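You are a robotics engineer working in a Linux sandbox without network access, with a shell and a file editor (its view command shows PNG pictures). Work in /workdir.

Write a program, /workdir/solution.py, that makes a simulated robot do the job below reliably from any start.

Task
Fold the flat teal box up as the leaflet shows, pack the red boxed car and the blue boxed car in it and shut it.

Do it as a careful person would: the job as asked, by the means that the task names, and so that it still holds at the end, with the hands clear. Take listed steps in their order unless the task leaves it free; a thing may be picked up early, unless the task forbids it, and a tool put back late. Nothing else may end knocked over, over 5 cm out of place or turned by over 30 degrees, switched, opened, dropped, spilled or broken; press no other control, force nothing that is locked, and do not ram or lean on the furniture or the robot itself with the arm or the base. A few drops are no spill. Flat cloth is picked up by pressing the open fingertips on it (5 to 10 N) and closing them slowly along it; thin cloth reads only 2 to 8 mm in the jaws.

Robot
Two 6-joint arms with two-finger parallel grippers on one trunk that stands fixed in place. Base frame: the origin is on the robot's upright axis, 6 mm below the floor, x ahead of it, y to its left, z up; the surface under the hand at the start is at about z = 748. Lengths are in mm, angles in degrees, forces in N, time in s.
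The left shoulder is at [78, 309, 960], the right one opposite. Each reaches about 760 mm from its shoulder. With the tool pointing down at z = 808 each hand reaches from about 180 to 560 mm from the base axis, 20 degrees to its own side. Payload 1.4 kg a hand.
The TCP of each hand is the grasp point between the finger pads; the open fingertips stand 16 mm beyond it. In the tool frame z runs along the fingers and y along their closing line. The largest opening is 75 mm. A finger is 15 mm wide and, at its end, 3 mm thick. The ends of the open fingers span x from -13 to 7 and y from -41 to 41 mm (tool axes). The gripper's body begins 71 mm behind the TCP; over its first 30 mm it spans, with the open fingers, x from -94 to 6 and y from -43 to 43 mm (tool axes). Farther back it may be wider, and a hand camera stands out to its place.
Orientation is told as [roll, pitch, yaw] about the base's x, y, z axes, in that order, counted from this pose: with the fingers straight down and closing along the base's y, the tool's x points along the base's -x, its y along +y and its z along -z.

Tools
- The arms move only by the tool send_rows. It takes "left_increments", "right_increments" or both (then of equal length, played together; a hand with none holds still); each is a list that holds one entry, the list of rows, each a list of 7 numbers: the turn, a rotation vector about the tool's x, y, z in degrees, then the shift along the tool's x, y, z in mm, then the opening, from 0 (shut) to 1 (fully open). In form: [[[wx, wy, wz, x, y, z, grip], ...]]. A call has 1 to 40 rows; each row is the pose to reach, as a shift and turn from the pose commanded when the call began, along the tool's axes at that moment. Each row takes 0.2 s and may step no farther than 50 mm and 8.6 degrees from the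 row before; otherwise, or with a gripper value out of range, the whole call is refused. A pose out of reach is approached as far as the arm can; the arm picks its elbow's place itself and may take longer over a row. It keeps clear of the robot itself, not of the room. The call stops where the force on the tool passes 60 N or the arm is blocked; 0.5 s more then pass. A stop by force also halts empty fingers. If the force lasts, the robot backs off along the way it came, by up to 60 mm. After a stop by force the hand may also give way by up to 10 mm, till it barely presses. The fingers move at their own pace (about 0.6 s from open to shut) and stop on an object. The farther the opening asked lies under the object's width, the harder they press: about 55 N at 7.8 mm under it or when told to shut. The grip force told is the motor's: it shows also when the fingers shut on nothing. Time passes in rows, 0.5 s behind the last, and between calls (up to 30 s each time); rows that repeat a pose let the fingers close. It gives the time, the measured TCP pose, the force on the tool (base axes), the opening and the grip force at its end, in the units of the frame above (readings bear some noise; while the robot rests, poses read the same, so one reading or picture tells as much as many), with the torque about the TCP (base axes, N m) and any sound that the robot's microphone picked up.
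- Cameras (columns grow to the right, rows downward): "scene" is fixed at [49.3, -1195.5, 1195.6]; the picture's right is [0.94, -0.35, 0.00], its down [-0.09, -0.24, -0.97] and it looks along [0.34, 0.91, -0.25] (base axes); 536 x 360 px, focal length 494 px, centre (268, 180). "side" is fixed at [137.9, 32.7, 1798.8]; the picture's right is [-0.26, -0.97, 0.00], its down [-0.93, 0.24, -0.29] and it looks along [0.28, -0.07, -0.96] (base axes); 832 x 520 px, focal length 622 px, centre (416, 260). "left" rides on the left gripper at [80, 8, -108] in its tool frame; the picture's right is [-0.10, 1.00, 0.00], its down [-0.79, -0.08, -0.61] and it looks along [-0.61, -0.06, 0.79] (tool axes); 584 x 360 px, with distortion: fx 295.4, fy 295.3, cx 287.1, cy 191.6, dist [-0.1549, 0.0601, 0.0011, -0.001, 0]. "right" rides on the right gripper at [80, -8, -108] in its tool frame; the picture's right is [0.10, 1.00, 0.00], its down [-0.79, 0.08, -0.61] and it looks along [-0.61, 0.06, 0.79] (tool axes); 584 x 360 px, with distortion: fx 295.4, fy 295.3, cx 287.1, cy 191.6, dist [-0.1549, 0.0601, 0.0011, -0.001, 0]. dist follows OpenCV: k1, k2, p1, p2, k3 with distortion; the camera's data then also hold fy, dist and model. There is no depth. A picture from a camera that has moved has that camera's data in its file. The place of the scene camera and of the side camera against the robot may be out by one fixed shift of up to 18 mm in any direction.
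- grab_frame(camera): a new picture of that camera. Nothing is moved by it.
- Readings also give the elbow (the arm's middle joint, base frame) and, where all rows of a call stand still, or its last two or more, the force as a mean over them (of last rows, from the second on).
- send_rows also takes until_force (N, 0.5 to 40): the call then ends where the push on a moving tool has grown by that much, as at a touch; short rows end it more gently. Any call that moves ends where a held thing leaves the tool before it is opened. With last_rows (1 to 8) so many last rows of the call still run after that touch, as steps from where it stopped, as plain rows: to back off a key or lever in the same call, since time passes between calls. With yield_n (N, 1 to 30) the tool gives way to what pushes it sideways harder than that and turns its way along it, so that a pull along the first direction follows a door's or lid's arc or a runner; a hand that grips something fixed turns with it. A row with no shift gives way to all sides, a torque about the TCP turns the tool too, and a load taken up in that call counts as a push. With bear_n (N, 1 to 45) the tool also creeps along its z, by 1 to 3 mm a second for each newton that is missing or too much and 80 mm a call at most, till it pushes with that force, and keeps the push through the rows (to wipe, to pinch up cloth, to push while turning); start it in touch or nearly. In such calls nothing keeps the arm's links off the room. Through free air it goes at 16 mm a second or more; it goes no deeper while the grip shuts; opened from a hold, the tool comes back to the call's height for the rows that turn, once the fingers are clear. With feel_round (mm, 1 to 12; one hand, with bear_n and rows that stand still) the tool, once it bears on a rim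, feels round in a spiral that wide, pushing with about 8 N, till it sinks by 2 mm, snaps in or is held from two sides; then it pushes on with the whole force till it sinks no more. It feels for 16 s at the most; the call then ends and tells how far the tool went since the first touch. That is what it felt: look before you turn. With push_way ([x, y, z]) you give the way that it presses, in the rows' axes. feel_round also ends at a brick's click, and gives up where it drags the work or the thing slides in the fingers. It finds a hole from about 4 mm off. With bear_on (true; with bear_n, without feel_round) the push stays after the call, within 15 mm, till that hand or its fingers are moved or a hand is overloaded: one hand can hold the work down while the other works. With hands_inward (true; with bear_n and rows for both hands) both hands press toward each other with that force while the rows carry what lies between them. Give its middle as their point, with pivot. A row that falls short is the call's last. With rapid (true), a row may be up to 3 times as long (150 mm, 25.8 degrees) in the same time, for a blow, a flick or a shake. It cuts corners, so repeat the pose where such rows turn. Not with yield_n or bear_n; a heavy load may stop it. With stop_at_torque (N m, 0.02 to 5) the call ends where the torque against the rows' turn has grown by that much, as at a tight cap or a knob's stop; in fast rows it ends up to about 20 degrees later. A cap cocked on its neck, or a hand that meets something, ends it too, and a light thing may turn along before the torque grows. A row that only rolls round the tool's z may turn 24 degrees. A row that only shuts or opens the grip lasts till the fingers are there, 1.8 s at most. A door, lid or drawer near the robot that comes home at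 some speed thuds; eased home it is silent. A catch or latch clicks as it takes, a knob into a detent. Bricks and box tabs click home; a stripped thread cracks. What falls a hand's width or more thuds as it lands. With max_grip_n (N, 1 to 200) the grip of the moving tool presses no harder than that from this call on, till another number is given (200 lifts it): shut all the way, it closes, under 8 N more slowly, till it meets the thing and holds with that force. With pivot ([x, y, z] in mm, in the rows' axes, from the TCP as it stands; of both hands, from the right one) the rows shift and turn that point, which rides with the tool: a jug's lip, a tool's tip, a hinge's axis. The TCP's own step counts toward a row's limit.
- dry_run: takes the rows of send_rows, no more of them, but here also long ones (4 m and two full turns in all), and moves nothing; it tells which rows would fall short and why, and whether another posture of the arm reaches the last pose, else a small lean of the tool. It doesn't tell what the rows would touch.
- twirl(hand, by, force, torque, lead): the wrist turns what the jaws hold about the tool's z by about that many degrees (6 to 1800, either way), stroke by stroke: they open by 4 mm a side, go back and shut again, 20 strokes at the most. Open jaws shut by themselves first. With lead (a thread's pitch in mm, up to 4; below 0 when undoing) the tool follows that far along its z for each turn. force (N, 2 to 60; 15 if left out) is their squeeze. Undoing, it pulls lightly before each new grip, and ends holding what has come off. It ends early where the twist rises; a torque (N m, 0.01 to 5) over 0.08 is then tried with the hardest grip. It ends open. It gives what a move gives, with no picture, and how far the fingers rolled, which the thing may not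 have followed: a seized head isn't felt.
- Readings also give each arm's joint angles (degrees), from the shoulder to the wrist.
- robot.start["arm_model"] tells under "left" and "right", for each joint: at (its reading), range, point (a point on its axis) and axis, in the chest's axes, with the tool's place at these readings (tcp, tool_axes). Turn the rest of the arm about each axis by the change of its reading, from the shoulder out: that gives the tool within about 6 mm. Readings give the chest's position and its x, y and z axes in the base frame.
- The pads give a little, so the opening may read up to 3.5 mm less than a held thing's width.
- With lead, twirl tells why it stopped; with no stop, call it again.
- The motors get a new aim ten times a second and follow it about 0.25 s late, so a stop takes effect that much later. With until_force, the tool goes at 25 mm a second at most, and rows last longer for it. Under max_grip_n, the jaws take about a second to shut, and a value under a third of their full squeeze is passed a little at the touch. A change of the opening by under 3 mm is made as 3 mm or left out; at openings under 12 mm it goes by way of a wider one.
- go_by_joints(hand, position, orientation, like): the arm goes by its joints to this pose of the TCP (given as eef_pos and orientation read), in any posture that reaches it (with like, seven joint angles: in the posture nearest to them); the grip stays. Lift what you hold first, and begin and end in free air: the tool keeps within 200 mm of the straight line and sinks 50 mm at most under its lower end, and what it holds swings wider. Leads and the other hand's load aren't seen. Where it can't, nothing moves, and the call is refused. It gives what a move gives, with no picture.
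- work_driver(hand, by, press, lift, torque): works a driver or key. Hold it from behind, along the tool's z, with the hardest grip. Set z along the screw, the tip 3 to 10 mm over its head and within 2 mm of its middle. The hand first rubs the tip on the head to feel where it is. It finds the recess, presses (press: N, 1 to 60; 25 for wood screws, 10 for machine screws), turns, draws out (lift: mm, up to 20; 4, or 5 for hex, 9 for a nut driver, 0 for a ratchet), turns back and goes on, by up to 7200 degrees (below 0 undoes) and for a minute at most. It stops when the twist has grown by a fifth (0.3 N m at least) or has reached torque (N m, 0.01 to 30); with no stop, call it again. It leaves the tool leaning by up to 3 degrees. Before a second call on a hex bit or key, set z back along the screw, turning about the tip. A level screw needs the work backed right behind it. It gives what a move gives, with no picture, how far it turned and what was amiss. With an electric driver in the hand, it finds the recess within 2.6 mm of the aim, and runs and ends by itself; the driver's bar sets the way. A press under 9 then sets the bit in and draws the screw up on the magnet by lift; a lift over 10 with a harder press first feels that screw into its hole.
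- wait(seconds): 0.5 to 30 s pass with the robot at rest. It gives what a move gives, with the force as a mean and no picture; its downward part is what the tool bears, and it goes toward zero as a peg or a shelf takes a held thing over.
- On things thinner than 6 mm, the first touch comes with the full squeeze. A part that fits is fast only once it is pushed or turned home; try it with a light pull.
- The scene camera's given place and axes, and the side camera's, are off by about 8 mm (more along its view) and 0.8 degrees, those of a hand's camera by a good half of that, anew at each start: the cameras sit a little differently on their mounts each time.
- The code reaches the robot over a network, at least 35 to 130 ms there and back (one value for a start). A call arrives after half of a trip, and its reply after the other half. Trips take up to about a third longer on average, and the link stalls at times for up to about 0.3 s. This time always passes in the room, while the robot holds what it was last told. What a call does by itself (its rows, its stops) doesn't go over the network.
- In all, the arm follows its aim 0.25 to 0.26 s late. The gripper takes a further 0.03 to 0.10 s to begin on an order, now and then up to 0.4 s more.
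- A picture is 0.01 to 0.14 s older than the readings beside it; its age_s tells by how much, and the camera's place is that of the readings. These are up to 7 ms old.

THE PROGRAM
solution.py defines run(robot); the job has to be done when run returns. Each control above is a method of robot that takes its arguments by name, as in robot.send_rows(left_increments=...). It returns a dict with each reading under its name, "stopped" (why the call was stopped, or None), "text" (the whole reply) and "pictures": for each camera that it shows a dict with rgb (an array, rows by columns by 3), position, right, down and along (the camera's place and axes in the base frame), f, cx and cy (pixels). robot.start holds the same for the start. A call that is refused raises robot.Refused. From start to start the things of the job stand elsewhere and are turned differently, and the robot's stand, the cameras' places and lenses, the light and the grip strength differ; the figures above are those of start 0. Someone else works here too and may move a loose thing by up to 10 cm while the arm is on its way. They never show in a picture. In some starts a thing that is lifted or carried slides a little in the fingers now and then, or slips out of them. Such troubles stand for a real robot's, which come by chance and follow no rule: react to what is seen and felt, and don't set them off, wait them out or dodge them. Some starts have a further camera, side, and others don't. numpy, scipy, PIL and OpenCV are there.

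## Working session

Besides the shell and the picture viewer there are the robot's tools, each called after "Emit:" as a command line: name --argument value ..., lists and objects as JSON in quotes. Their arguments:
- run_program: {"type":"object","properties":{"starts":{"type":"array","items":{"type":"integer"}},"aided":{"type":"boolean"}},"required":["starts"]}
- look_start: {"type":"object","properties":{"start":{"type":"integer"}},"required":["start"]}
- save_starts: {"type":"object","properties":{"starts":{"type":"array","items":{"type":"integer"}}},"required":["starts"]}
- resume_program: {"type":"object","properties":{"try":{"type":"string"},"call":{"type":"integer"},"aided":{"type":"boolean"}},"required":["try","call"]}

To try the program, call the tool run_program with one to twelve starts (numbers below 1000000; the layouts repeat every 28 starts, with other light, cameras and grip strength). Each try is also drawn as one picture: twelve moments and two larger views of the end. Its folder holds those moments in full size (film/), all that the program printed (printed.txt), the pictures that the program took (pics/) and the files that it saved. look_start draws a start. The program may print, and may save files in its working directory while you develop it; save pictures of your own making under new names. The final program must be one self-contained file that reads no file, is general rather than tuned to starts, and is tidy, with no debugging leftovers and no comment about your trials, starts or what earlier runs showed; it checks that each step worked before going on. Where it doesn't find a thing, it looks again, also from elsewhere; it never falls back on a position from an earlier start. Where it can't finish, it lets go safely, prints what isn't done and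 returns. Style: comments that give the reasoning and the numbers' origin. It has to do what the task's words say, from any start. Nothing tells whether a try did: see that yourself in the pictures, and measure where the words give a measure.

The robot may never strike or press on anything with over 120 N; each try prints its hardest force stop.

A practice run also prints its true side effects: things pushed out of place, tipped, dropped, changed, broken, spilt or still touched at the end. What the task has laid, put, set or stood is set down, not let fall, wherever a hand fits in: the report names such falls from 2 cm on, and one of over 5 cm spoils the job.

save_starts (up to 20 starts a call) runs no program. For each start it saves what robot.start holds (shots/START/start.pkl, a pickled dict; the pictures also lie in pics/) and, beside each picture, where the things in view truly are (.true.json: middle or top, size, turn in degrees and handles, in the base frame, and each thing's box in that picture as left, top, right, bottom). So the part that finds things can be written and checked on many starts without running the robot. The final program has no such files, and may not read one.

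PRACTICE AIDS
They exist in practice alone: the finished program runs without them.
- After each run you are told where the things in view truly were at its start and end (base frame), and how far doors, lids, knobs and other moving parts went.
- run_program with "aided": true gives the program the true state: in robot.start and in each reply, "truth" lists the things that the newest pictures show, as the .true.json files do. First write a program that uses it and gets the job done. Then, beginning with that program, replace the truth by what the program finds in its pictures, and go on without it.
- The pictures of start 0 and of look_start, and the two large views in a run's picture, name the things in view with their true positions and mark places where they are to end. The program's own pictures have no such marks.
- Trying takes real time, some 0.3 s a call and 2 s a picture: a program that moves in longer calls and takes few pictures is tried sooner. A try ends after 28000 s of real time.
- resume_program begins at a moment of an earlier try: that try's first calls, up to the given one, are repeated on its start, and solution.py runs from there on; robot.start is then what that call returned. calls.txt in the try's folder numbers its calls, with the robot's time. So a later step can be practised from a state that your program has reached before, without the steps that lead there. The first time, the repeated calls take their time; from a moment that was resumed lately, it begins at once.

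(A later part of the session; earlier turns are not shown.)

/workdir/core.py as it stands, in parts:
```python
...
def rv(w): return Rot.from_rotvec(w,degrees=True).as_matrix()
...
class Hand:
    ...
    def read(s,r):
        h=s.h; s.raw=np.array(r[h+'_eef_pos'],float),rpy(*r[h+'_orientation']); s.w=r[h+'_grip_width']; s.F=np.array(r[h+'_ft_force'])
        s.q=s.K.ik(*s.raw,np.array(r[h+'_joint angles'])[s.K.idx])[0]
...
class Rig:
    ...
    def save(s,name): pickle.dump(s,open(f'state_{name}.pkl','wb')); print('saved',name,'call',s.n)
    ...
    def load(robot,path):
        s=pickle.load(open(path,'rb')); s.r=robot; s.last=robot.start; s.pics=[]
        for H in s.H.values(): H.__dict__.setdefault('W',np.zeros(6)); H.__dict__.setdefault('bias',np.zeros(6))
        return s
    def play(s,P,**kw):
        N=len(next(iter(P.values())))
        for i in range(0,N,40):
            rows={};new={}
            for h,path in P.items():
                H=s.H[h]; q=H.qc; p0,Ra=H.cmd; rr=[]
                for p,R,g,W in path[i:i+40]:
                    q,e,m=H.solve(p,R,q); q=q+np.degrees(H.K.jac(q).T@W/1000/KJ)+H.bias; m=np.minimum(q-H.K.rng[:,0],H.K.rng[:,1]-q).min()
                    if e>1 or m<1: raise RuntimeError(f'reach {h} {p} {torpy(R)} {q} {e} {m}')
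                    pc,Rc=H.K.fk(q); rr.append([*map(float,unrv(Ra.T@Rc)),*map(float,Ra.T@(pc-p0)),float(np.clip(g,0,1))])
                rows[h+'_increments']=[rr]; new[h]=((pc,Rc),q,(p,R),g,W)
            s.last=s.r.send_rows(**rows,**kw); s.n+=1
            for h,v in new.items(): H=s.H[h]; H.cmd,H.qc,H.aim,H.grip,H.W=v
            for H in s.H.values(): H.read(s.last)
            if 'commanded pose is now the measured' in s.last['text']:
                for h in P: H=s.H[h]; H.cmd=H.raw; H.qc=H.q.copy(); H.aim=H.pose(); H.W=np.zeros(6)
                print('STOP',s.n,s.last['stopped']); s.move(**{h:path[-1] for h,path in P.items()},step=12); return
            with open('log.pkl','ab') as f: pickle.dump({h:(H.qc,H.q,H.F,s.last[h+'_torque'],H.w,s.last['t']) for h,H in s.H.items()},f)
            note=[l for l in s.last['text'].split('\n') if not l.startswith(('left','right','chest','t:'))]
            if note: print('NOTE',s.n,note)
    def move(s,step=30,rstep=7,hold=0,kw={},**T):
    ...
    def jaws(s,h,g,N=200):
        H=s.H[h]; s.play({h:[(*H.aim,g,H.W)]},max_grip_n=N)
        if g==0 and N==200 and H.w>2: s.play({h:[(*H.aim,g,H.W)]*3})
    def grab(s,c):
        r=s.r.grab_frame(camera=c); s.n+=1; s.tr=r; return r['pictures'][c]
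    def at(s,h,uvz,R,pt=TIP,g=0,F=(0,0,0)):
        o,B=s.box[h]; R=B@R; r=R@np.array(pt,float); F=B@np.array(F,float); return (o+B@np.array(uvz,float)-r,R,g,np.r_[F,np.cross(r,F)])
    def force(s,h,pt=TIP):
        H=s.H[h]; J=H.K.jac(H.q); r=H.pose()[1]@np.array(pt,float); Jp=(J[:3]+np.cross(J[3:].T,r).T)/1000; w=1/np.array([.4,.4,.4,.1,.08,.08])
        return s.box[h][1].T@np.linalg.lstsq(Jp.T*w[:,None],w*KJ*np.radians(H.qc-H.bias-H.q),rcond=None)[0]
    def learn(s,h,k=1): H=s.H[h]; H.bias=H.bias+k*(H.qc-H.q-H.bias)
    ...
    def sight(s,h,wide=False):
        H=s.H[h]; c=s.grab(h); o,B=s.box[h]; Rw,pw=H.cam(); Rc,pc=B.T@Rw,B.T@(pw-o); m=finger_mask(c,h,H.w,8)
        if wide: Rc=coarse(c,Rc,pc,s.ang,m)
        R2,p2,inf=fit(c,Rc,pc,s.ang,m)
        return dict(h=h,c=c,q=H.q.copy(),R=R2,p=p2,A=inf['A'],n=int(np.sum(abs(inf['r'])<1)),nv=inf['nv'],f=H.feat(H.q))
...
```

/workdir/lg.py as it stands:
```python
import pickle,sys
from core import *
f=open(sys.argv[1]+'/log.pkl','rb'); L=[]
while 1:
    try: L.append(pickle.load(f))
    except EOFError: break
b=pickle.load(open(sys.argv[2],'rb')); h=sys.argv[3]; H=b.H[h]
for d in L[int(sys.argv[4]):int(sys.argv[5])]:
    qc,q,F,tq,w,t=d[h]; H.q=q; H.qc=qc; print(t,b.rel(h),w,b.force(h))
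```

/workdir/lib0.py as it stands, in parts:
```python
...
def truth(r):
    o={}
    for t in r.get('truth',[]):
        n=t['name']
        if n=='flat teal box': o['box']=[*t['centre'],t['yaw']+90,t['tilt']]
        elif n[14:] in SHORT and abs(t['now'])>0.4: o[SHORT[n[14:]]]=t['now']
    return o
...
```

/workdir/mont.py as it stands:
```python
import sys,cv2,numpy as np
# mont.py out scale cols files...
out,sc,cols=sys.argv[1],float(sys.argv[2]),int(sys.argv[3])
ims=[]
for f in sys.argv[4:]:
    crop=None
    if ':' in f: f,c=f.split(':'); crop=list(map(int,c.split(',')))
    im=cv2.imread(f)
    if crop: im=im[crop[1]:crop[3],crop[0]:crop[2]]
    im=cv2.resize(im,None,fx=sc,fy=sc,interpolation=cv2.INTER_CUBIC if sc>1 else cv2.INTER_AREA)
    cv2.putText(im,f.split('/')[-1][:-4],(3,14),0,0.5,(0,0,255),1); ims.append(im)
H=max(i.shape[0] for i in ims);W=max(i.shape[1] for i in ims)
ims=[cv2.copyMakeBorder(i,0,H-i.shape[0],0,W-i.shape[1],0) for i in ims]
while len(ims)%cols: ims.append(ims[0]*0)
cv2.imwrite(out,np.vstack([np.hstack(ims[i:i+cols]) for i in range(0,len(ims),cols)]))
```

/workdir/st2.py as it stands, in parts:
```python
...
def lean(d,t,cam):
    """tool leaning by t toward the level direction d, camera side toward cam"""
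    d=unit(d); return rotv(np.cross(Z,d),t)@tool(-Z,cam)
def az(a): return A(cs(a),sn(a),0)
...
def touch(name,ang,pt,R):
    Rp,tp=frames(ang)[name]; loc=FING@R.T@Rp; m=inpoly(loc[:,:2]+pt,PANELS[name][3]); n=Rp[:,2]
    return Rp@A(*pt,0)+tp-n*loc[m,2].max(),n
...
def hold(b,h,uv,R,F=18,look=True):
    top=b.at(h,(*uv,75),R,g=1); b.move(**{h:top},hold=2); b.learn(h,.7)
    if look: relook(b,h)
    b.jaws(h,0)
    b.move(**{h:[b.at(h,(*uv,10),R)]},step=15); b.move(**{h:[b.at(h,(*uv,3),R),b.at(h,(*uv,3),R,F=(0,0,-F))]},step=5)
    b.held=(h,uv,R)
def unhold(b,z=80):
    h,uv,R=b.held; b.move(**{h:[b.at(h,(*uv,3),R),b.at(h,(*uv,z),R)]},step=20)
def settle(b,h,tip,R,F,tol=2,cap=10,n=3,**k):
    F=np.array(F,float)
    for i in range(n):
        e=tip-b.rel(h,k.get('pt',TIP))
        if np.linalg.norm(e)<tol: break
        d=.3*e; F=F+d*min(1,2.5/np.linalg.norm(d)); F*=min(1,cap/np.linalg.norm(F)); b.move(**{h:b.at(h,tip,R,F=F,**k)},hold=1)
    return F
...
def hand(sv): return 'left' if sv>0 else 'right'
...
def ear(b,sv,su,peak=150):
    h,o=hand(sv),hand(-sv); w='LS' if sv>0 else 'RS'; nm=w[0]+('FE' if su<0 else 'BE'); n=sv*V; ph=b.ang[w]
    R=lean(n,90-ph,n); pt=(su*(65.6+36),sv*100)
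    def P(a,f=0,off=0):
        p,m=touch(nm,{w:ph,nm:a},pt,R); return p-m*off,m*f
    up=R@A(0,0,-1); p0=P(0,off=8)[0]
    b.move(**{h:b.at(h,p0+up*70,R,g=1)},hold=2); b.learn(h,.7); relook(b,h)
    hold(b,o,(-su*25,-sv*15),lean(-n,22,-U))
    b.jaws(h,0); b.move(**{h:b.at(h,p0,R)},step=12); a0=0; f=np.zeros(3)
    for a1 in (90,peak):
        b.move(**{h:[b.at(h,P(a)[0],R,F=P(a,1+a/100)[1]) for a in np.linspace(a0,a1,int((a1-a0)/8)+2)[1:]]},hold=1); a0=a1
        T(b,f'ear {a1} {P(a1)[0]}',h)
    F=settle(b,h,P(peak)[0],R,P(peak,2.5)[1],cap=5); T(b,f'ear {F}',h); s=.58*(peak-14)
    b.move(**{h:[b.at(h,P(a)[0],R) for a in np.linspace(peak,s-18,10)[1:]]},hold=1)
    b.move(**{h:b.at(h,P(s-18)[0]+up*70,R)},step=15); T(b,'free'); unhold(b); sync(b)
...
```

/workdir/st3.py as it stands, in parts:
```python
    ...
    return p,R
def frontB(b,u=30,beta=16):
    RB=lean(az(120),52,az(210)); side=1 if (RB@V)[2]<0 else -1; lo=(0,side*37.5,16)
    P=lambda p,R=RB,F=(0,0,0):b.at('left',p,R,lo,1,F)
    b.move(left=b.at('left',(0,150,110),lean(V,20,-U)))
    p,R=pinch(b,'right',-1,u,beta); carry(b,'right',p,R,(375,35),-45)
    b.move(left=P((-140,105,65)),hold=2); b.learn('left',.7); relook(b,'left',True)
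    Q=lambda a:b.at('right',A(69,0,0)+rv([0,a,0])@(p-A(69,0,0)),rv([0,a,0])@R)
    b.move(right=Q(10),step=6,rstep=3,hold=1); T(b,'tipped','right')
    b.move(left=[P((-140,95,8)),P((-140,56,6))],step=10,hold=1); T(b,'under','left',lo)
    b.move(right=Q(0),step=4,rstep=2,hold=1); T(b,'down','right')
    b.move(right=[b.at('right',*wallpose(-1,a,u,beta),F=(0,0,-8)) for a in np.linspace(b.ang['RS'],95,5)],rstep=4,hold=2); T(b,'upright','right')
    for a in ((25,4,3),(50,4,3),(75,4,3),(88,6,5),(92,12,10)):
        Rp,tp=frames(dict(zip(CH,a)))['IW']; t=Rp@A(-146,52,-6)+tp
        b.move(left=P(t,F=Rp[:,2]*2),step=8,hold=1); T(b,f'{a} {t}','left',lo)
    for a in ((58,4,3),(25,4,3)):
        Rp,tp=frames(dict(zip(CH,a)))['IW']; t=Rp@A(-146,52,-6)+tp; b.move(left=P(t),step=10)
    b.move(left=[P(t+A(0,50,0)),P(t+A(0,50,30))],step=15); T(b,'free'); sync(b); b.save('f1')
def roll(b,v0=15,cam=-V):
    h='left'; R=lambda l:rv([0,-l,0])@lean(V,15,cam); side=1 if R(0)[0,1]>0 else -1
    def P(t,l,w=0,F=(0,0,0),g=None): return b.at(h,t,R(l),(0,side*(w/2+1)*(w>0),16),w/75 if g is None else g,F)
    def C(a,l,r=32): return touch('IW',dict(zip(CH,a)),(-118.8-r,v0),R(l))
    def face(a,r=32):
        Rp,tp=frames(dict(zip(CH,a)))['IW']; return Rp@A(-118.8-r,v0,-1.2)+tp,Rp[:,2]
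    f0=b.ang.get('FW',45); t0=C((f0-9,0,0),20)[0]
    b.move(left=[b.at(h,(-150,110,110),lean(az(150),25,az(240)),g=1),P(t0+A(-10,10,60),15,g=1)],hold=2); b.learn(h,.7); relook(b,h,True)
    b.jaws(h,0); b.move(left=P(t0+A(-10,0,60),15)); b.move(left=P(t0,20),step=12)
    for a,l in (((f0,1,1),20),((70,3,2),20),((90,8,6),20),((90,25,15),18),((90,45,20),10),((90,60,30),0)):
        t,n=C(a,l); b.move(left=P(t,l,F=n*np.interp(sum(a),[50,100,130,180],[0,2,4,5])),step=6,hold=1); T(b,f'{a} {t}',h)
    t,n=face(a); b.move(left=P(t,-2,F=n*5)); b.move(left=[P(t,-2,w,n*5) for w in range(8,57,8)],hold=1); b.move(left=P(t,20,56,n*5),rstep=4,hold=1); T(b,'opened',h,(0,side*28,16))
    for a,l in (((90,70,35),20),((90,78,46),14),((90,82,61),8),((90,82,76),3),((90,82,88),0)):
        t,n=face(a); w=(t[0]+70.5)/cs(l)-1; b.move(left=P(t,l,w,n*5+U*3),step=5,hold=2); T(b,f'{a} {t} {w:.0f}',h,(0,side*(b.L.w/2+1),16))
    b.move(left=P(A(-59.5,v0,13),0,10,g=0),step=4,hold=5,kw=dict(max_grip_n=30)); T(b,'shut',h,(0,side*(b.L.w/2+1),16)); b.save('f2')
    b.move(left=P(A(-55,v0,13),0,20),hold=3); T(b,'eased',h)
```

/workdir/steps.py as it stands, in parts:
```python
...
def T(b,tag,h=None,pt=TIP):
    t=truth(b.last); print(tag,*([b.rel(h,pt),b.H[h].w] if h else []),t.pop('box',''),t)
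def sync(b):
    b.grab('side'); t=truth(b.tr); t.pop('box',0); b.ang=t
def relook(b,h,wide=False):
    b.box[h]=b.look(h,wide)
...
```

Emit:
resume_program --try "021_start6" --call 148 --aided true

```text
start 6: the program ran to its end; ended at 339 s after 38 calls; force stops 0; side effects: none; picture: runs/026_start6/film.png
truly, at the start (base frame, mm): flat teal box middle [438.0, -33.0, 737.0], turned -83.0 degrees; boxed car middle [379.0, 178.0, 750.0], turned -63.0 degrees; flat teal box inside top [440.0, -33.0, 738.0], turned -83.0 degrees; boxed car middle [303.0, -311.0, 751.0], turned -69.0 degrees; carburetor middle [279.0, -494.0, 747.0], turned -96.0 degrees; block battery middle [338.0, 425.0, 745.0], turned -96.0 degrees; knurled top nut middle [337.0, 501.0, 746.0], turned 174.0 degrees; battery cover middle [329.0, 346.0, 747.0], turned -96.0 degrees; crank pulley middle [293.0, -415.0, 744.0], turned -96.0 degrees; square mast middle [473.0, 370.0, 815.0], turned -96.0 degrees; white lamp pod middle [344.0, 591.0, 747.0], turned -96.0 degrees; finned valve cover middle [388.0, -506.0, 745.0], turned -96.0 degrees; intake manifold middle [402.0, -427.0, 746.0], turned -96.0 degrees; start tree base middle [487.0, 539.0, 754.0], turned -96.0 degrees; model engine leaflet middle [551.0, -656.0, 868.0], turned -96.0 degrees
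truly, at the end (base frame, mm): flat teal box middle [359.0, -1.0, 737.0], turned -90.0 degrees; boxed car middle [487.0, 216.0, 750.0], turned 0.0 degrees; flat teal box inside top [361.0, -1.0, 738.0], turned -90.0 degrees; boxed car middle [303.0, -311.0, 751.0], turned -69.0 degrees; flat teal box right side middle [359.0, -77.0, 758.0], turned to 91.5 degrees (shut 90.0, open 0.0); flat teal box left side middle [360.0, 74.0, 758.0], turned to 93.0 degrees (shut 90.0, open 0.0); flat teal box right back ear middle [444.0, -92.0, 758.0], turned to -37.2 degrees (shut 90.0, open 0.0); flat teal box right front ear middle [272.0, -93.0, 759.0], turned to -37.2 degrees (shut 90.0, open 0.0); flat teal box left back ear middle [444.0, 90.0, 759.0], turned to -40.6 degrees (shut 90.0, open 0.0); flat teal box left front ear middle [273.0, 92.0, 759.0], turned to -40.6 degrees (shut 90.0, open 0.0); flat teal box back wall middle [450.0, -1.0, 737.0], turned to 0.0 degrees (shut 90.0, open 0.0); flat teal box front wall middle [269.0, -1.0, 737.0], turned to 0.0 degrees (shut 90.0, open 0.0); flat teal box wall top middle [244.0, -1.0, 737.0], turned to -0.0 degrees (shut 90.0, open 0.0); flat teal box inner wall middle [219.0, 0.0, 737.0], turned to -0.0 degrees (shut 90.0, open 0.0); flat teal box right lid wing middle [538.0, -90.0, 737.0], turned to 0.0 degrees (shut 90.0, open 0.0); flat teal box lid middle [536.0, -2.0, 737.0], turned to -0.0 degrees (shut 90.0, open 0.0)
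truly, parts that move: flat teal box right front ear turns from 90 (shut) to 0 (open) degrees: -0 at the start, -61.6 to -0 on the way, -37.2 at the end; flat teal box right side turns from 90 (shut) to 0 (open) degrees: 0 at the start, 0 to 156.7 on the way, 91.5 at the end; flat teal box inner wall turns from 90 (shut) to 0 (open) degrees: 0 at the start, 0 to 0 on the way, -0 at the end; flat teal box left front ear turns from 90 (shut) to 0 (open) degrees: -0 at the start, -78.9 to -0 on the way, -40.6 at the end; flat teal box wall top turns from 90 (shut) to 0 (open) degrees: -0 at the start, -0 to -0 on the way, -0 at the end; flat teal box front wall turns from 90 (shut) to 0 (open) degrees: -0 at the start, -0 to -0 on the way, 0 at the end; flat teal box left side turns from 90 (shut) to 0 (open) degrees: 0 at the start, 0 to 161 on the way, 93 at the end; flat teal box back wall turns from 90 (shut) to 0 (open) degrees: -0 at the start, -0 to -0 on the way, 0 at the end
{'LS': 66.7, 'RS': 71.0} [ -1.4 137.2  72.1] [ 2.1 -1.5 73.1]
look left 160 165 d [ 0.2 -0.   0.3] [-0.2 -0.  -0.3]
look right 86 86 d [-2.   4.7  2. ] [-1.4 -0.2 -0.8]
130 [-0.2 -3.4 -3. ] [ 1.4 52.8 30.2] 0.0 [359.0, -1.0, 737.0, 0.0, 0] {'LS': 131.0, 'RS': 71.0}
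140 [-0.2 -4.1 -5.7] [ 1.3 49.7 27.9] 0.0 [359.0, -1.0, 737.0, 0.0, 0] {'LS': 136.4, 'RS': 71.0, 'LBE': -3.8, 'LFE': -3.8}
150 [-0.2 -4.5 -8.7] [ 1.3 47.9 25.5] 0.0 [359.0, -1.0, 737.0, 0.0, 0] {'LS': 140.9, 'RS': 71.0, 'LBE': -13.4, 'LFE': -13.5}
160 [ -0.2  -4.6 -12.2] [ 1.3 46.9 23.7] 0.0 [359.0, -1.0, 737.0, 0.0, 0] {'LS': 144.1, 'RS': 71.0, 'LBE': -21.9, 'LFE': -22.0}
170 [ -0.2  -3.7 -15.3] [ 1.6 46.1 21.3] 0.0 [359.0, -1.0, 737.0, 0.0, 0] {'LS': 148.1, 'RS': 71.0, 'LBE': -33.6, 'LFE': -33.6}
180 [ -0.3  -1.9 -16.2] [ 1.6 43.8 15.6] 0.0 [359.0, -1.0, 737.0, 0.0, 0] {'LS': 157.7, 'RS': 71.0, 'LBE': -65.8, 'LFE': -65.8}
180 [ -0.2  -1.5 -22. ] [ 1.8 43.7 13.1] 0.0 [359.0, -1.0, 737.0, 0.0, 0] {'LS': 161.0, 'RS': 71.0, 'LBE': -78.9, 'LFE': -78.9}
free [359.0, -1.0, 737.0, 0.0, 0] {'RS': 71.0, 'LS': 93.0, 'LBE': -40.6, 'LFE': -40.6}
look right 124 181 d [ 12.3   6.3 -11.2] [ 1.2 -1.  -0.1]
look left 77 110 d [-0.2  3.1  3.6] [ 0.   0.7 -0.8]
130 [-0.2  7.3 -5.7] [ -0.6 -68.   28.1] 0.0 [359.0, -1.0, 737.0, 0.0, 0] {'RS': 134.9, 'LS': 93.0, 'RBE': -1.2, 'LBE': -40.6, 'RFE': -1.2, 'LFE': -40.6}
140 [-0.3  8.2 -9.1] [ -1.  -67.   27.1] 0.0 [359.0, -1.0, 737.0, 0.0, 0] {'RS': 137.5, 'LS': 93.0, 'RBE': -6.3, 'LBE': -40.6, 'RFE': -6.3, 'LFE': -40.6}
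150 [ -0.4   8.7 -12.8] [ -0.8 -66.4  26. ] 0.0 [359.0, -1.0, 737.0, 0.0, 0] {'RS': 141.2, 'LS': 93.0, 'RBE': -14.1, 'RFE': -14.2, 'LBE': -40.6, 'LFE': -40.6}
160 [ -0.5   8.4 -16.4] [ -1.1 -65.9  25. ] 0.0 [359.0, -1.0, 737.0, 0.0, 0] {'RS': 143.1, 'LS': 93.0, 'RBE': -19.5, 'RFE': -19.5, 'LBE': -40.6, 'LFE': -40.6}
170 [ -0.7   7.4 -20. ] [ -1.  -65.7  24.3] 0.0 [359.0, -1.0, 737.0, 0.0, 0] {'RS': 145.4, 'LS': 93.0, 'RBE': -25.6, 'RFE': -25.7, 'LBE': -40.6, 'LFE': -40.6}
180 [ -0.9   6.6 -23.8] [ -0.8 -66.8  23.3] 0.0 [359.0, -1.0, 737.0, 0.0, 0] {'RS': 147.1, 'LS': 93.0, 'RBE': -29.3, 'RFE': -29.4, 'LBE': -40.6, 'LFE': -40.6}
180 [ -1.    5.5 -28.9] [ -0.8 -65.6  19.6] 0.0 [359.0, -1.0, 737.0, 0.0, 0] {'RS': 156.7, 'LS': 93.0, 'RBE': -61.5, 'RFE': -61.6, 'LBE': -40.6, 'LFE': -40.6}
free [359.0, -1.0, 737.0, 0.0, 0] {'LS': 93.0, 'RS': 91.5, 'LBE': -40.6, 'LFE': -40.6, 'RBE': -37.2, 'RFE': -37.2}
saved sides2 call 186
```

```bash
cd /workdir && python3 - <<'E'
s=open('core.py').read()
s=s.replace("H=s.H[h]; c=s.grab(h); o,B=s.box[h];","H=s.H[h]; c=s.grab(h); s.ang.update({k:v for k,v in truth(s.tr).items() if k!='box'}); o,B=s.box[h];")
open('core.py','w').write(s)
s=open('st2.py').read()
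s=s.replace("p0=P(0,off=8)[0]","a0=b.ang.get(nm,0); p0=P(a0,off=8)[0]").replace("step=12); a0=0; f=np.zeros(3)","step=12); f=np.zeros(3)").replace("R=lean(n,90-ph,n); pt=","R=lean(n,max(12,90-ph),n); pt=")
open('st2.py','w').write(s)
E
cat > solution.py <<'E'
import sys; sys.path.insert(0,'/workdir')
from st3 import *
def run(robot):
    b=Rig.load(robot,'/workdir/runs/026_start6/state_sides2.pkl'); sync(b)
    b.box=pickle.load(open('/workdir/runs/021_start6/state_sides.pkl','rb')).box
    ear(b,1,-1,145); ear(b,-1,-1,145); b.save('ears')
    frontB(b); roll(b)
E
python3 dry.py
```

```text
(6, 57) right k8/15 tip[-48. -95.  90.] q[ 33.  22. 112.  42.  76. -29.] e0 m46 shelf112 hands10 table155
(7, 14, 7) right k14/16 tip[ 49. -74.  83.] q[26. 72. 29. 96. 83. 25.] e0 m-8 shelf168 hands166 table131
(7, 14, 8) right k0/7 tip[ 47. -75.  75.] q[26. 71. 34. 93. 83. 25.] e0 m-5 shelf171 hands167 table123
(7, 37) left k3/4 tip[-31.  15.  51.] q[25. 43. 94. 52. 78. 63.] e0 m36 shelf135 hands7 table103
(7, 38) left k0/8 tip[-36.  15.  51.] q[25. 44. 93. 54. 78. 63.] e0 m34 shelf135 hands7 table102
dry done
```

```bash
cd /workdir && sed -i 's/u=30,beta=16/u=35,beta=5/; s/v0=15,/v0=30,/' st3.py && python3 dry.py; sed -i 's/lean(V,15,cam)/lean(V,22,cam)/' st3.py && python3 dry.py
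```

```text
(6, 57) right k8/15 tip[-48. -95.  90.] q[ 33.  22. 112.  42.  76. -29.] e0 m46 shelf112 hands10 table155
dry done
(6, 57) right k8/15 tip[-48. -95.  90.] q[ 33.  22. 112.  42.  76. -29.] e0 m46 shelf112 hands10 table155
dry done
```

```bash
cd /workdir && sed -i 's/lean(V,22,cam)/lean(V,15,cam)/' st3.py
```

```text
(no output)
```

Emit:
resume_program --try "026_start6" --call 186 --aided true

```text
start 6: the program ran to its end; ended at 649 s after 182 calls; force stops 101, the hardest at 84 N; side effects: car box right side is still touched; car box right back ear is still touched; car box left front ear is still touched; picture: runs/027_start6/film.png
truly, at the start (base frame, mm): flat teal box middle [438.0, -33.0, 737.0], turned -83.0 degrees; boxed car middle [379.0, 178.0, 750.0], turned -63.0 degrees; flat teal box inside top [440.0, -33.0, 738.0], turned -83.0 degrees; boxed car middle [303.0, -311.0, 751.0], turned -69.0 degrees; carburetor middle [279.0, -494.0, 747.0], turned -96.0 degrees; block battery middle [338.0, 425.0, 745.0], turned -96.0 degrees; knurled top nut middle [337.0, 501.0, 746.0], turned 174.0 degrees; battery cover middle [329.0, 346.0, 747.0], turned -96.0 degrees; crank pulley middle [293.0, -415.0, 744.0], turned -96.0 degrees; square mast middle [473.0, 370.0, 815.0], turned -96.0 degrees; white lamp pod middle [344.0, 591.0, 747.0], turned -96.0 degrees; finned valve cover middle [388.0, -506.0, 745.0], turned -96.0 degrees; intake manifold middle [402.0, -427.0, 746.0], turned -96.0 degrees; start tree base middle [487.0, 539.0, 754.0], turned -96.0 degrees; model engine leaflet middle [551.0, -656.0, 868.0], turned -96.0 degrees
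truly, at the end (base frame, mm): flat teal box middle [363.0, 27.0, 737.0], turned -135.0 degrees; boxed car middle [487.0, 216.0, 750.0], turned 0.0 degrees; flat teal box inside top [365.0, 26.0, 739.0], turned -135.0 degrees; boxed car middle [303.0, -311.0, 751.0], turned -69.0 degrees; flat teal box wall top middle [281.0, 109.0, 737.0], turned to 0.1 degrees (shut 90.0, open 0.0); flat teal box right side middle [311.0, -25.0, 759.0], turned to 96.0 degrees (shut 90.0, open 0.0); flat teal box inner wall middle [264.0, 126.0, 737.0], turned to 0.5 degrees (shut 90.0, open 0.0); flat teal box front wall middle [299.0, 91.0, 737.0], turned to -0.5 degrees (shut 90.0, open 0.0); flat teal box left front ear middle [341.0, 136.0, 752.0], turned to 0.6 degrees (shut 90.0, open 0.0); flat teal box right front ear middle [245.0, 40.0, 759.0], turned to 0.0 degrees (shut 90.0, open 0.0); flat teal box back wall middle [428.0, -37.0, 737.0], turned to -0.1 degrees (shut 90.0, open 0.0); flat teal box left side middle [407.0, 71.0, 752.0], turned to 134.8 degrees (shut 90.0, open 0.0); flat teal box right lid wing middle [428.0, -161.0, 737.0], turned to 1.3 degrees (shut 90.0, open 0.0); flat teal box left back ear middle [474.0, 19.0, 763.0], turned to -40.5 degrees (shut 90.0, open 0.0); flat teal box lid middle [488.0, -97.0, 737.0], turned to 0.1 degrees (shut 90.0, open 0.0); flat teal box left lid wing middle [552.0, -36.0, 737.0], turned to 0.0 degrees (shut 90.0, open 0.0)
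truly, parts that move: flat teal box left side turns from 90 (shut) to 0 (open) degrees: 66.7 at the start, 66.7 to 161 on the way, 134.8 at the end; flat teal box right side turns from 90 (shut) to 0 (open) degrees: 71 at the start, 71 to 156.7 on the way, 96 at the end; flat teal box back wall turns from 90 (shut) to 0 (open) degrees: -0 at the start, -0.5 to 8.5 on the way, -0.1 at the end; flat teal box front wall turns from 90 (shut) to 0 (open) degrees: 0 at the start, -7.5 to 1.6 on the way, -0.5 at the end; flat teal box left front ear turns from 90 (shut) to 0 (open) degrees: 0 at the start, -78.9 to 15.7 on the way, 0.6 at the end; flat teal box left back ear turns from 90 (shut) to 0 (open) degrees: 0.1 at the start, -78.9 to 0.1 on the way, -40.5 at the end; flat teal box right back ear turns from 90 (shut) to 0 (open) degrees: 0.1 at the start, -61.5 to 0.1 on the way, -19.5 at the end; flat teal box right front ear turns from 90 (shut) to 0 (open) degrees: 0 at the start, -61.6 to 15.2 on the way, 0 at the end
rdest at 84 N']
(90, 25, 15) [-48.4  30.   77.6] [-65.3  30.9  52.1] 0.0 [360.0, 27.0, 737.0, -44.0, 0] {'RS': 96.2, 'RBE': -19.7, 'LFE': 2.3, 'LS': 93.0, 'RW': 1.3, 'LBE': -40.5}
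NOTE 357 ['stops so far: 101, the hardest at 84 N']
(90, 45, 20) [-36.5  30.   65.8] [-67.6  25.9  30.1] 0.0 [360.0, 27.0, 737.0, -44.0, 0] {'RS': 96.2, 'LFE': 2.3, 'RBE': -19.7, 'LS': 93.0, 'RW': 1.3, 'LBE': -40.5}
NOTE 358 ['stops so far: 101, the hardest at 84 N']
(90, 60, 30) [-31.   30.   50.6] [-71.7  12.6  29.7] 0.0 [360.0, 27.0, 737.0, -44.0, 0] {'RS': 96.2, 'LFE': -3.2, 'RBE': -19.7, 'LS': 115.0, 'RW': 1.3, 'LBE': -40.5}
NOTE 359 ['stops so far: 101, the hardest at 84 N']
NOTE 360 ['stops so far: 101, the hardest at 84 N']
NOTE 361 ['stops so far: 101, the hardest at 84 N']
opened [-80.5   9.6  23.3] 55.8 [362.0, 28.0, 737.0, -45.0, 0] {'RS': 96.1, 'RBE': -19.7, 'LFE': 1.8, 'LS': 118.3, 'RW': 1.3, 'LBE': -40.5}
NOTE 362 ['stops so far: 101, the hardest at 84 N']
(90, 70, 35) [-30.9  30.   41.1] 41 [-85.1   6.6  22.9] 40.3 [362.0, 28.0, 737.0, -45.0, 0] {'RS': 96.1, 'RBE': -19.7, 'LFE': 3.1, 'LS': 113.6, 'RW': 1.3, 'LBE': -40.5}
NOTE 363 ['stops so far: 101, the hardest at 84 N']
(90, 78, 46) [-34.2  30.   30.2] 36 [-89.6  -1.9  21.5] 36.4 [362.0, 28.0, 737.0, -45.0, 0] {'RS': 96.0, 'FW': -1.3, 'IW': 1.0, 'RBE': -19.7, 'LFE': 2.6, 'LS': 127.7, 'RW': 1.3, 'LBE': -40.5}
NOTE 364 ['stops so far: 101, the hardest at 84 N']
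(90, 82, 61) [-40.8  30.   21.4] 29 [-95.2  -6.1  20.7] 28.6 [362.0, 28.0, 737.0, -45.0, 0] {'RS': 95.9, 'FW': -0.7, 'IW': 0.5, 'RBE': -19.7, 'LFE': 0.7, 'LS': 135.2, 'RW': 1.3, 'LBE': -40.5}
NOTE 365 ['stops so far: 101, the hardest at 84 N']
(90, 82, 76) [-47.7  30.   16.7] 22 [-99.4  -7.   22. ] 21.6 [362.0, 28.0, 737.0, -45.0, 0] {'RS': 95.9, 'IW': 0.5, 'RBE': -19.6, 'LS': 135.6, 'RW': 1.3, 'LBE': -40.5}
NOTE 366 ['stops so far: 101, the hardest at 84 N']
(90, 82, 88) [-54.   30.   14.3] 16 [-103.1   -8.    22.4] 15.7 [362.0, 28.0, 737.0, -45.0, 0] {'RS': 95.9, 'IW': 0.5, 'RBE': -19.6, 'LS': 135.6, 'RW': 1.3, 'LBE': -40.5}
NOTE 367 ['stops so far: 101, the hardest at 84 N']
shut [-112.    -7.9   19.6] 0.0 [362.0, 28.0, 737.0, -45.0, 0] {'RS': 95.9, 'IW': 0.5, 'RBE': -19.6, 'LFE': 0.9, 'LS': 129.1, 'RW': 1.3, 'LBE': -40.5}
saved f2 call 367
NOTE 368 ['stops so far: 101, the hardest at 84 N']
eased [-121.3  -10.8   23. ] 19.6 [363.0, 27.0, 737.0, -45.0, 0] {'RS': 96.0, 'IW': 0.5, 'FW': -0.5, 'RBE': -19.5, 'LFE': 0.6, 'LS': 134.7, 'RW': 1.3, 'LBE': -40.5}
```

```bash
cd /workdir && grep -v NOTE runs/027_start6/printed.txt | awk '!/^STOP/ || c++<2' | head -28 | cut -c1-230
```

```text
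look left 163 192 d [-0.9 -0.9  3.5] [-0.  -0.2 -0.1]
look right 82 84 d [ 2.   5.9 -1. ] [-0.3 -0.2 -0.5]
ear 90 [-73.3  39.3  23.1] [-94.9  62.   28.3] 0.0 [359.0, -1.0, 739.0, 0.0, 2] {'LFE': 15.7, 'RS': 91.5, 'BW': 1.8, 'FW': -6.9, 'WT': 1.9, 'RBE': -37.2, 'IW': 3.3, 'LS': 117.1, 'LBE': -40.6, 'RFE': -37.2}
ear 145 [-43.9  43.5  23.3] [-82.6  72.1  27.6] 0.0 [359.0, -1.0, 738.0, 0.0, 1] {'LFE': 14.9, 'RS': 91.5, 'BW': 1.2, 'FW': -4.7, 'LS': 111.3, 'RBE': -37.2, 'WT': 1.7, 'IW': 2.1, 'LBE': -40.6, 'RFE': -37.2}
ear [ 4.7 -1.6 -0.3] [-63.1  68.   25. ] 0.0 [360.0, -1.0, 739.0, 0.0, 2] {'LFE': 11.1, 'RS': 91.5, 'BW': 1.6, 'LS': 122.9, 'FW': -6.1, 'RBE': -37.2, 'WT': 1.6, 'IW': 3.0, 'LBE': -40.6, 'RFE': -37.2}
free [360.0, -1.0, 737.0, 0.0, 0] {'RS': 91.5, 'LFE': 2.4, 'RBE': -37.2, 'LS': 93.2, 'LBE': -40.6, 'IW': 1.0, 'RFE': -37.2}
look right 140 160 d [-0.1 -1.2  3.1] [-1.1  0.3  0.1]
look left 123 144 d [ 3.5  1.5 -5.2] [-0.7  0.1  0.3]
ear 90 [-73.3 -39.9  24. ] [-94.6 -65.8  28.6] 0.0 [360.0, -1.0, 738.0, 0.0, 1] {'RFE': 15.2, 'LS': 93.2, 'BW': 1.5, 'FW': -5.7, 'WT': 1.5, 'LBE': -40.6, 'IW': 2.8, 'RS': 114.3, 'RBE': -37.2, 'LFE': 2.4}
ear 145 [-43.7 -44.4  24.2] [-82.7 -74.   28.1] 0.0 [360.0, -1.0, 738.0, 0.0, 1] {'RFE': 14.6, 'LS': 93.2, 'BW': 1.0, 'FW': -4.1, 'RS': 110.1, 'LBE': -40.6, 'WT': 1.5, 'IW': 2.0, 'RBE': -37.2, 'LFE': 2.4}
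ear [ 4.7  1.7 -0.4] [-74.1 -67.4  27.4] 0.0 [361.0, -1.0, 739.0, 0.0, 2] {'RFE': 14.7, 'LS': 93.2, 'BW': 1.9, 'RS': 120.4, 'FW': -7.4, 'LBE': -40.6, 'WT': 1.8, 'IW': 3.8, 'RBE': -37.2, 'LFE': 2.4}
free [361.0, -1.0, 737.0, 0.0, 0] {'LS': 93.2, 'RFE': 2.6, 'LBE': -40.6, 'RS': 91.7, 'RBE': -37.1, 'LFE': 2.4, 'IW': 0.8}
saved ears call 223
look right 133 180 d [-0.4 -1.9 -2.7] [ 0.4 -0.6 -0.3]
pinched [ 36.8 -78.   16.2] 2.2 [361.0, -3.0, 737.0, 0.0, 0] {'RS': 92.4, 'RBE': -21.0, 'LS': 93.1, 'RFE': 2.4, 'LBE': -40.6, 'LFE': 2.2, 'IW': 0.8}
carried [ 39.9 -77.8  16.1] 2.2 [359.0, 33.0, 737.0, -44.0, 0] {'RS': 92.4, 'RBE': -20.8, 'LFE': 2.1, 'LS': 92.8, 'RFE': 2.4, 'IW': 0.8, 'LBE': -40.6}
look left 231 299 d [ 4.6 -2.1 -0.7] [-0.   0.6  1.3]
tipped [ 41.7 -76.3  22.8] 2.2 [360.0, 36.0, 749.0, -44.0, 9] {'RS': 92.3, 'RBE': -20.6, 'LFE': 2.1, 'BW': 7.3, 'IW': 0.8, 'RFE': 2.4, 'LS': 92.8, 'LID': 2.0}
under [-141.2   56.4    3.7] 74.9 [360.0, 36.0, 749.0, -44.0, 9] {'RS': 92.3, 'IW': 0.8, 'RBE': -20.6, 'LFE': 2.1, 'BW': 7.3, 'RFE': 2.4, 'LS': 92.8, 'LID': 2.0, 'LBE': -40.6}
down [ 37.9 -75.7  16.7] 2.2 [360.0, 36.0, 745.0, -45.0, 5] {'RS': 97.1, 'LFE': 2.1, 'IW': 0.8, 'RBE': -20.4, 'FW': 1.6, 'BW': 2.6, 'RFE': 2.1, 'LS': 92.7, 'LBE': -40.6}
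upright [ 39.  -75.   15.3] 2.2 [360.0, 36.0, 745.0, -44.0, 6] {'RS': 101.7, 'LFE': 2.1, 'RBE': -20.1, 'IW': 0.8, 'FW': 1.3, 'BW': 2.0, 'RFE': 1.8, 'LS': 92.7, 'LBE': -40.6}
(25, 4, 3) [-141.   52.   31.] [-138.2   52.8   29.9] 74.9 [358.0, 34.0, 758.0, -44.0, 16] {'RS': 111.5, 'LFE': 2.1, 'RBE': -20.0, 'IW': 1.1, 'WT': 0.5, 'FW': 0.7, 'BW': 4.6, 'RFE': 1.3, 'LS': 92.7, 'RW': 1.3, 'LID': 1.6, 'LBE': -
(50, 4, 3) [-121.7   52.    58.7] [-117.1   54.3   55.8] 74.9 [355.0, 31.0, 769.0, -44.0, 25] {'LFE': 2.1, 'RS': 119.7, 'RBE': -19.9, 'WT': 0.5, 'IW': 1.3, 'BW': 6.8, 'LS': 92.7, 'RFE': 0.9, 'RW': 2.6, 'LID': 2.7, 'LBE': -40.6}
(75, 4, 3) [-92.6  52.   75.6] [-86.   56.1  72.8] 74.9 [353.0, 29.0, 775.0, -44.0, 30] {'LFE': 2.1, 'RS': 124.8, 'RBE': -19.9, 'LS': 92.7, 'BW': 8.5, 'IW': 1.0, 'RW': 3.4, 'LID': 3.6, 'LBE': -40.6}
(88, 6, 5) [-73.2  52.   79.3] [-66.1  59.5  76. ] 74.9 [353.0, 29.0, 775.0, -44.0, 30] {'LFE': 2.1, 'RS': 124.7, 'RBE': -19.9, 'LS': 92.7, 'BW': 8.5, 'IW': 1.0, 'RW': 3.4, 'LBE': -40.6, 'LID': 3.6}
(92, 12, 10) [-61.6  52.   79. ] [-56.4  58.9  74.2] 74.9 [353.0, 29.0, 774.0, -44.0, 29] {'RS': 124.2, 'LFE': 2.1, 'RBE': -19.9, 'LS': 92.7, 'BW': 8.2, 'IW': 1.0, 'LBE': -40.6, 'RW': 3.4, 'LID': 3.6}
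free [359.0, 37.0, 737.0, -44.0, 0] {'RS': 95.0, 'RBE': -19.8, 'LFE': 2.1, 'IW': 1.0, 'FW': 0.8, 'RW': 1.4, 'LS': 92.7, 'LBE': -40.6}
saved f1 call 245
```

```bash
cd /workdir && python3 - <<'E'
s=open('core.py').read()
s=s.replace("print('STOP',s.n,s.last['stopped']); s.move(**{h:path[-1] for h,path in P.items()},step=12); return","raise RuntimeError(f'STOP {s.n} {s.last[\"stopped\"]}')")
open('core.py','w').write(s)
s=open('st3.py').read()
s+='''
def need(b,**k):
    if type(b.r).__name__=='R': return
    sync(b)
    for n,(lo,hi) in k.items():
        if not lo<=b.ang.get(n,0)<=hi: raise RuntimeError(f'{n} {b.ang}')
def ear(b,sv,su,peak=140):
    h,o=hand(sv),hand(-sv); w='LS' if sv>0 else 'RS'; nm=w[0]+('FE' if su<0 else 'BE'); n=sv*V; ph=b.ang[w]
    R=lambda a:rv([-sv*(90-ph)*.5,0,0])@lean(az(sv*45),np.interp(a,[20,100],[26,0]),az(sv*50)); pt=(su*(65.6+44),sv*(76.5+15))
    def P(a,f=0,off=0):
        p,m=touch(nm,{w:ph,nm:a},pt,R(a)); return p-m*off,m*f
    a0=b.ang.get(nm,0); p0=P(a0,off=8)[0]; up=-R(a0)[:,2]
    b.move(**{h:b.at(h,p0+up*70,R(a0),g=1)},hold=2); b.learn(h,.7); relook(b,h); b.jaws(h,0)
    hold(b,o,(-su*35,-sv*20),lean(-n,25,az(-sv*150)))
    b.move(**{h:b.at(h,p0,R(a0))},step=12)
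    for a1 in (15,50,90,peak):
        b.move(**{h:[b.at(h,P(a)[0],R(a),F=P(a,.6+max(a,0)/120)[1]) for a in np.linspace(a0,a1,int((a1-a0)/8)+2)[1:]]},hold=1); a0=a1
        T(b,f'ear {a1} {P(a1)[0]} {b.force(h)}',h)
    F=settle(b,h,P(peak)[0],R(peak),P(peak,1.8)[1],cap=4); T(b,f'ear {F}',h); s=.58*(peak-14)
    b.move(**{h:[b.at(h,P(a)[0],R(a)) for a in np.linspace(peak,s-18,10)[1:]]},hold=1)
    b.move(**{h:b.at(h,P(s-18)[0]+Z*60,R(s-18))},step=15); T(b,'free'); unhold(b); need(b,**{nm:(55,100)})
'''
open('st3.py','w').write(s)
E
sed -i 's/,145)/,140)/g' solution.py; python3 dry.py
```

```text
dry done
```

Emit:
resume_program --try "026_start6" --call 186 --aided true

```text
start 6: the program crashed; ended at 372 s after 21 calls; force stops 0; side effects: none; picture: runs/028_start6/film.png
truly, at the start (base frame, mm): flat teal box middle [438.0, -33.0, 737.0], turned -83.0 degrees; boxed car middle [379.0, 178.0, 750.0], turned -63.0 degrees; flat teal box inside top [440.0, -33.0, 738.0], turned -83.0 degrees; boxed car middle [303.0, -311.0, 751.0], turned -69.0 degrees; carburetor middle [279.0, -494.0, 747.0], turned -96.0 degrees; block battery middle [338.0, 425.0, 745.0], turned -96.0 degrees; knurled top nut middle [337.0, 501.0, 746.0], turned 174.0 degrees; battery cover middle [329.0, 346.0, 747.0], turned -96.0 degrees; crank pulley middle [293.0, -415.0, 744.0], turned -96.0 degrees; square mast middle [473.0, 370.0, 815.0], turned -96.0 degrees; white lamp pod middle [344.0, 591.0, 747.0], turned -96.0 degrees; finned valve cover middle [388.0, -506.0, 745.0], turned -96.0 degrees; intake manifold middle [402.0, -427.0, 746.0], turned -96.0 degrees; start tree base middle [487.0, 539.0, 754.0], turned -96.0 degrees; model engine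 leaflet middle [551.0, -656.0, 868.0], turned -96.0 degrees
truly, at the end (base frame, mm): flat teal box middle [360.0, -1.0, 737.0], turned -90.0 degrees; boxed car middle [487.0, 216.0, 750.0], turned 0.0 degrees; flat teal box inside top [361.0, -1.0, 738.0], turned -90.0 degrees; boxed car middle [303.0, -311.0, 751.0], turned -69.0 degrees; flat teal box left front ear middle [277.0, 54.0, 757.0], turned to 51.9 degrees (shut 90.0, open 0.0); flat teal box right side middle [359.0, -77.0, 758.0], turned to 91.5 degrees (shut 90.0, open 0.0); flat teal box wall top middle [244.0, 0.0, 737.0], turned to 0.2 degrees (shut 90.0, open 0.0); flat teal box right back ear middle [444.0, -92.0, 758.0], turned to -37.2 degrees (shut 90.0, open 0.0); flat teal box inner wall middle [219.0, 0.0, 737.0], turned to -0.0 degrees (shut 90.0, open 0.0); flat teal box back wall middle [450.0, -2.0, 737.0], turned to 0.0 degrees (shut 90.0, open 0.0); flat teal box front wall middle [269.0, -1.0, 737.0], turned to -0.0 degrees (shut 90.0, open 0.0); flat teal box left side middle [360.0, 75.0, 758.0], turned to 92.3 degrees (shut 90.0, open 0.0); flat teal box left back ear middle [444.0, 90.0, 759.0], turned to -40.6 degrees (shut 90.0, open 0.0); flat teal box right front ear middle [272.0, -93.0, 759.0], turned to -37.2 degrees (shut 90.0, open 0.0); flat teal box lid middle [536.0, -2.0, 737.0], turned to -0.0 degrees (shut 90.0, open 0.0); flat teal box right lid wing middle [538.0, -90.0, 737.0], turned to 0.0 degrees (shut 90.0, open 0.0)
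truly, parts that move: flat teal box right side turns from 90 (shut) to 0 (open) degrees: 91.5 at the start, 91.5 to 91.5 on the way, 91.5 at the end; flat teal box left side turns from 90 (shut) to 0 (open) degrees: 93 at the start, 92.1 to 93.7 on the way, 92.3 at the end; flat teal box right back ear turns from 90 (shut) to 0 (open) degrees: -37.2 at the start, -37.2 to -37.2 on the way, -37.2 at the end; flat teal box right front ear turns from 90 (shut) to 0 (open) degrees: -37.2 at the start, -37.2 to -37.2 on the way, -37.2 at the end; flat teal box left back ear turns from 90 (shut) to 0 (open) degrees: -40.6 at the start, -40.6 to -40.6 on the way, -40.6 at the end; flat teal box left front ear turns from 90 (shut) to 0 (open) degrees: -40.6 at the start, -40.6 to 95.6 on the way, 51.9 at the end; flat teal box back wall turns from 90 (shut) to 0 (open) degrees: 0 at the start, 0 to 0 on the way, 0 at the end; flat teal box front wall turns from 90 (shut) to 0 (open) degrees: 0 at the start, 0 to 0 on the way, -0 at the end
look left 103 107 d [-2.4  0.8  2.6] [-0.5  0.6  0.6]
look right 162 230 d [0.4 5.7 0.4] [-0.6 -0.3 -0.5]
ear 15 [-110.8   74.4   16.4] [-0.1 -0.5 -0.1] [-108.8   73.5   17.1] 0.0 [359.0, -1.0, 737.0, 0.0, 0] {'LFE': 13.3, 'RS': 91.5, 'RBE': -37.2, 'LS': 92.5, 'LBE': -40.6, 'RFE': -37.2}
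ear 50 [-101.8   48.7   15.1] [ 0.7 -1.7 -2.8] [-103.1   57.2   18.4] 0.0 [359.0, -1.0, 737.0, 0.0, 0] {'LFE': 33.3, 'RS': 91.5, 'RBE': -37.2, 'LS': 93.7, 'LBE': -40.6, 'RFE': -37.2}
ear 90 [-76.7  31.8  14.2] [ 4.5 -2.3 -5.8] [-100.1   60.2   20.9] 0.0 [359.0, -1.0, 737.0, 0.0, 0] {'LFE': 33.7, 'RS': 91.5, 'RBE': -37.2, 'LS': 93.7, 'LBE': -40.6, 'RFE': -37.2}
ear 140 [-36.7  41.7  14.7] [ 5.9  0.8 -6.6] [-70.6  52.9  20.7] 0.0 [360.0, -1.0, 737.0, 0.0, 0] {'LFE': 95.4, 'RS': 91.5, 'LS': 92.1, 'RBE': -37.2, 'LBE': -40.6, 'RFE': -37.2}
ear [ 3.9 -0.6 -0.6] [-70.4  53.   20.5] 0.0 [360.0, -1.0, 737.0, 0.0, 0] {'LFE': 95.6, 'RS': 91.5, 'LS': 92.1, 'RBE': -37.2, 'LBE': -40.6, 'RFE': -37.2}
free [360.0, -1.0, 737.0, 0.0, 0] {'RS': 91.5, 'LFE': 51.9, 'RBE': -37.2, 'LS': 92.3, 'LBE': -40.6, 'RFE': -37.2}
Traceback (most recent call last):
  File "solution.py", line 6, in run
    ear(b,1,-1,140); ear(b,-1,-1,140); b.save('ears')
    ~~~^^^^^^^^^^^^
  File "/workdir/st3.py", line 63, in ear
    b.move(**{h:b.at(h,P(s-18)[0]+Z*60,R(s-18))},step=15); T(b,'free'); unhold(b); need(b,**{nm:(55,100)})
                                                                                   ~~~~^^^^^^^^^^^^^^^^^^^
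  File "/workdir/st3.py", line 48, in need
    if not lo<=b.ang.get(n,0)<=hi: raise RuntimeError(f'{n} {b.ang}')
                                   ^^^^^^^^^^^^^^^^^^^^^^^^^^^^^^^^^^
RuntimeError: LFE {'LFE': 51.9, 'RS': 91.5, 'RBE': -37.2, 'LS': 92.3, 'LBE': -40.6, 'RFE': -37.2}
```

```bash
cd /workdir && ls runs/028_start6/film; tail -12 runs/028_start6/calls.txt | cut -c1-100; python3 lg.py runs/028_start6 runs/026_start6/state_sides2.pkl right 5 15; python3 mont.py v/a.png 1 2 runs/028_start6/film/0[5678]*
```

```text
00_339s.png
01_339s.png
02_339s.png
03_358s.png
04_358s.png
05_358s.png
06_358s.png
07_358s.png
08_358s.png
09_372s.png
10_372s.png
11_372s.png
196 354.0 s send_rows
197 356.2 s send_rows
198 358.0 s send_rows
199 360.0 s send_rows
200 361.8 s send_rows
201 362.6 s send_rows
202 363.3 s send_rows
203 364.1 s send_rows
204 366.9 s send_rows
205 368.5 s send_rows
206 371.5 s send_rows
207 371.6 s grab_frame
352.2 [ 25.5 -28.   12. ] 0.0 [ -0.6   0.6 -19. ]
354.0 [ 25.7 -28.2  12.1] 0.0 [ -0.6   0.6 -19. ]
356.2 [ 25.9 -28.4  12.1] 0.0 [ -0.6   0.6 -19.1]
358.0 [ 26.  -28.4  12.1] 0.0 [ -0.7   0.6 -19.1]
360.0 [ 26.  -28.4  12.1] 0.0 [ -0.7   0.6 -19.1]
361.8 [ 26.1 -28.2  12.2] 0.0 [ -0.7   0.6 -19.1]
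362.6 [ 26.1 -28.2  12.2] 0.0 [ -0.7   0.6 -19.1]
363.3 [ 26.1 -28.2  12.2] 0.0 [ -0.7   0.6 -19.1]
364.1 [ 26.1 -28.2  12.2] 0.0 [ -0.7   0.6 -19.1]
366.9 [ 26.1 -28.2  12.3] 0.0 [ -0.7   0.6 -19.1]
```

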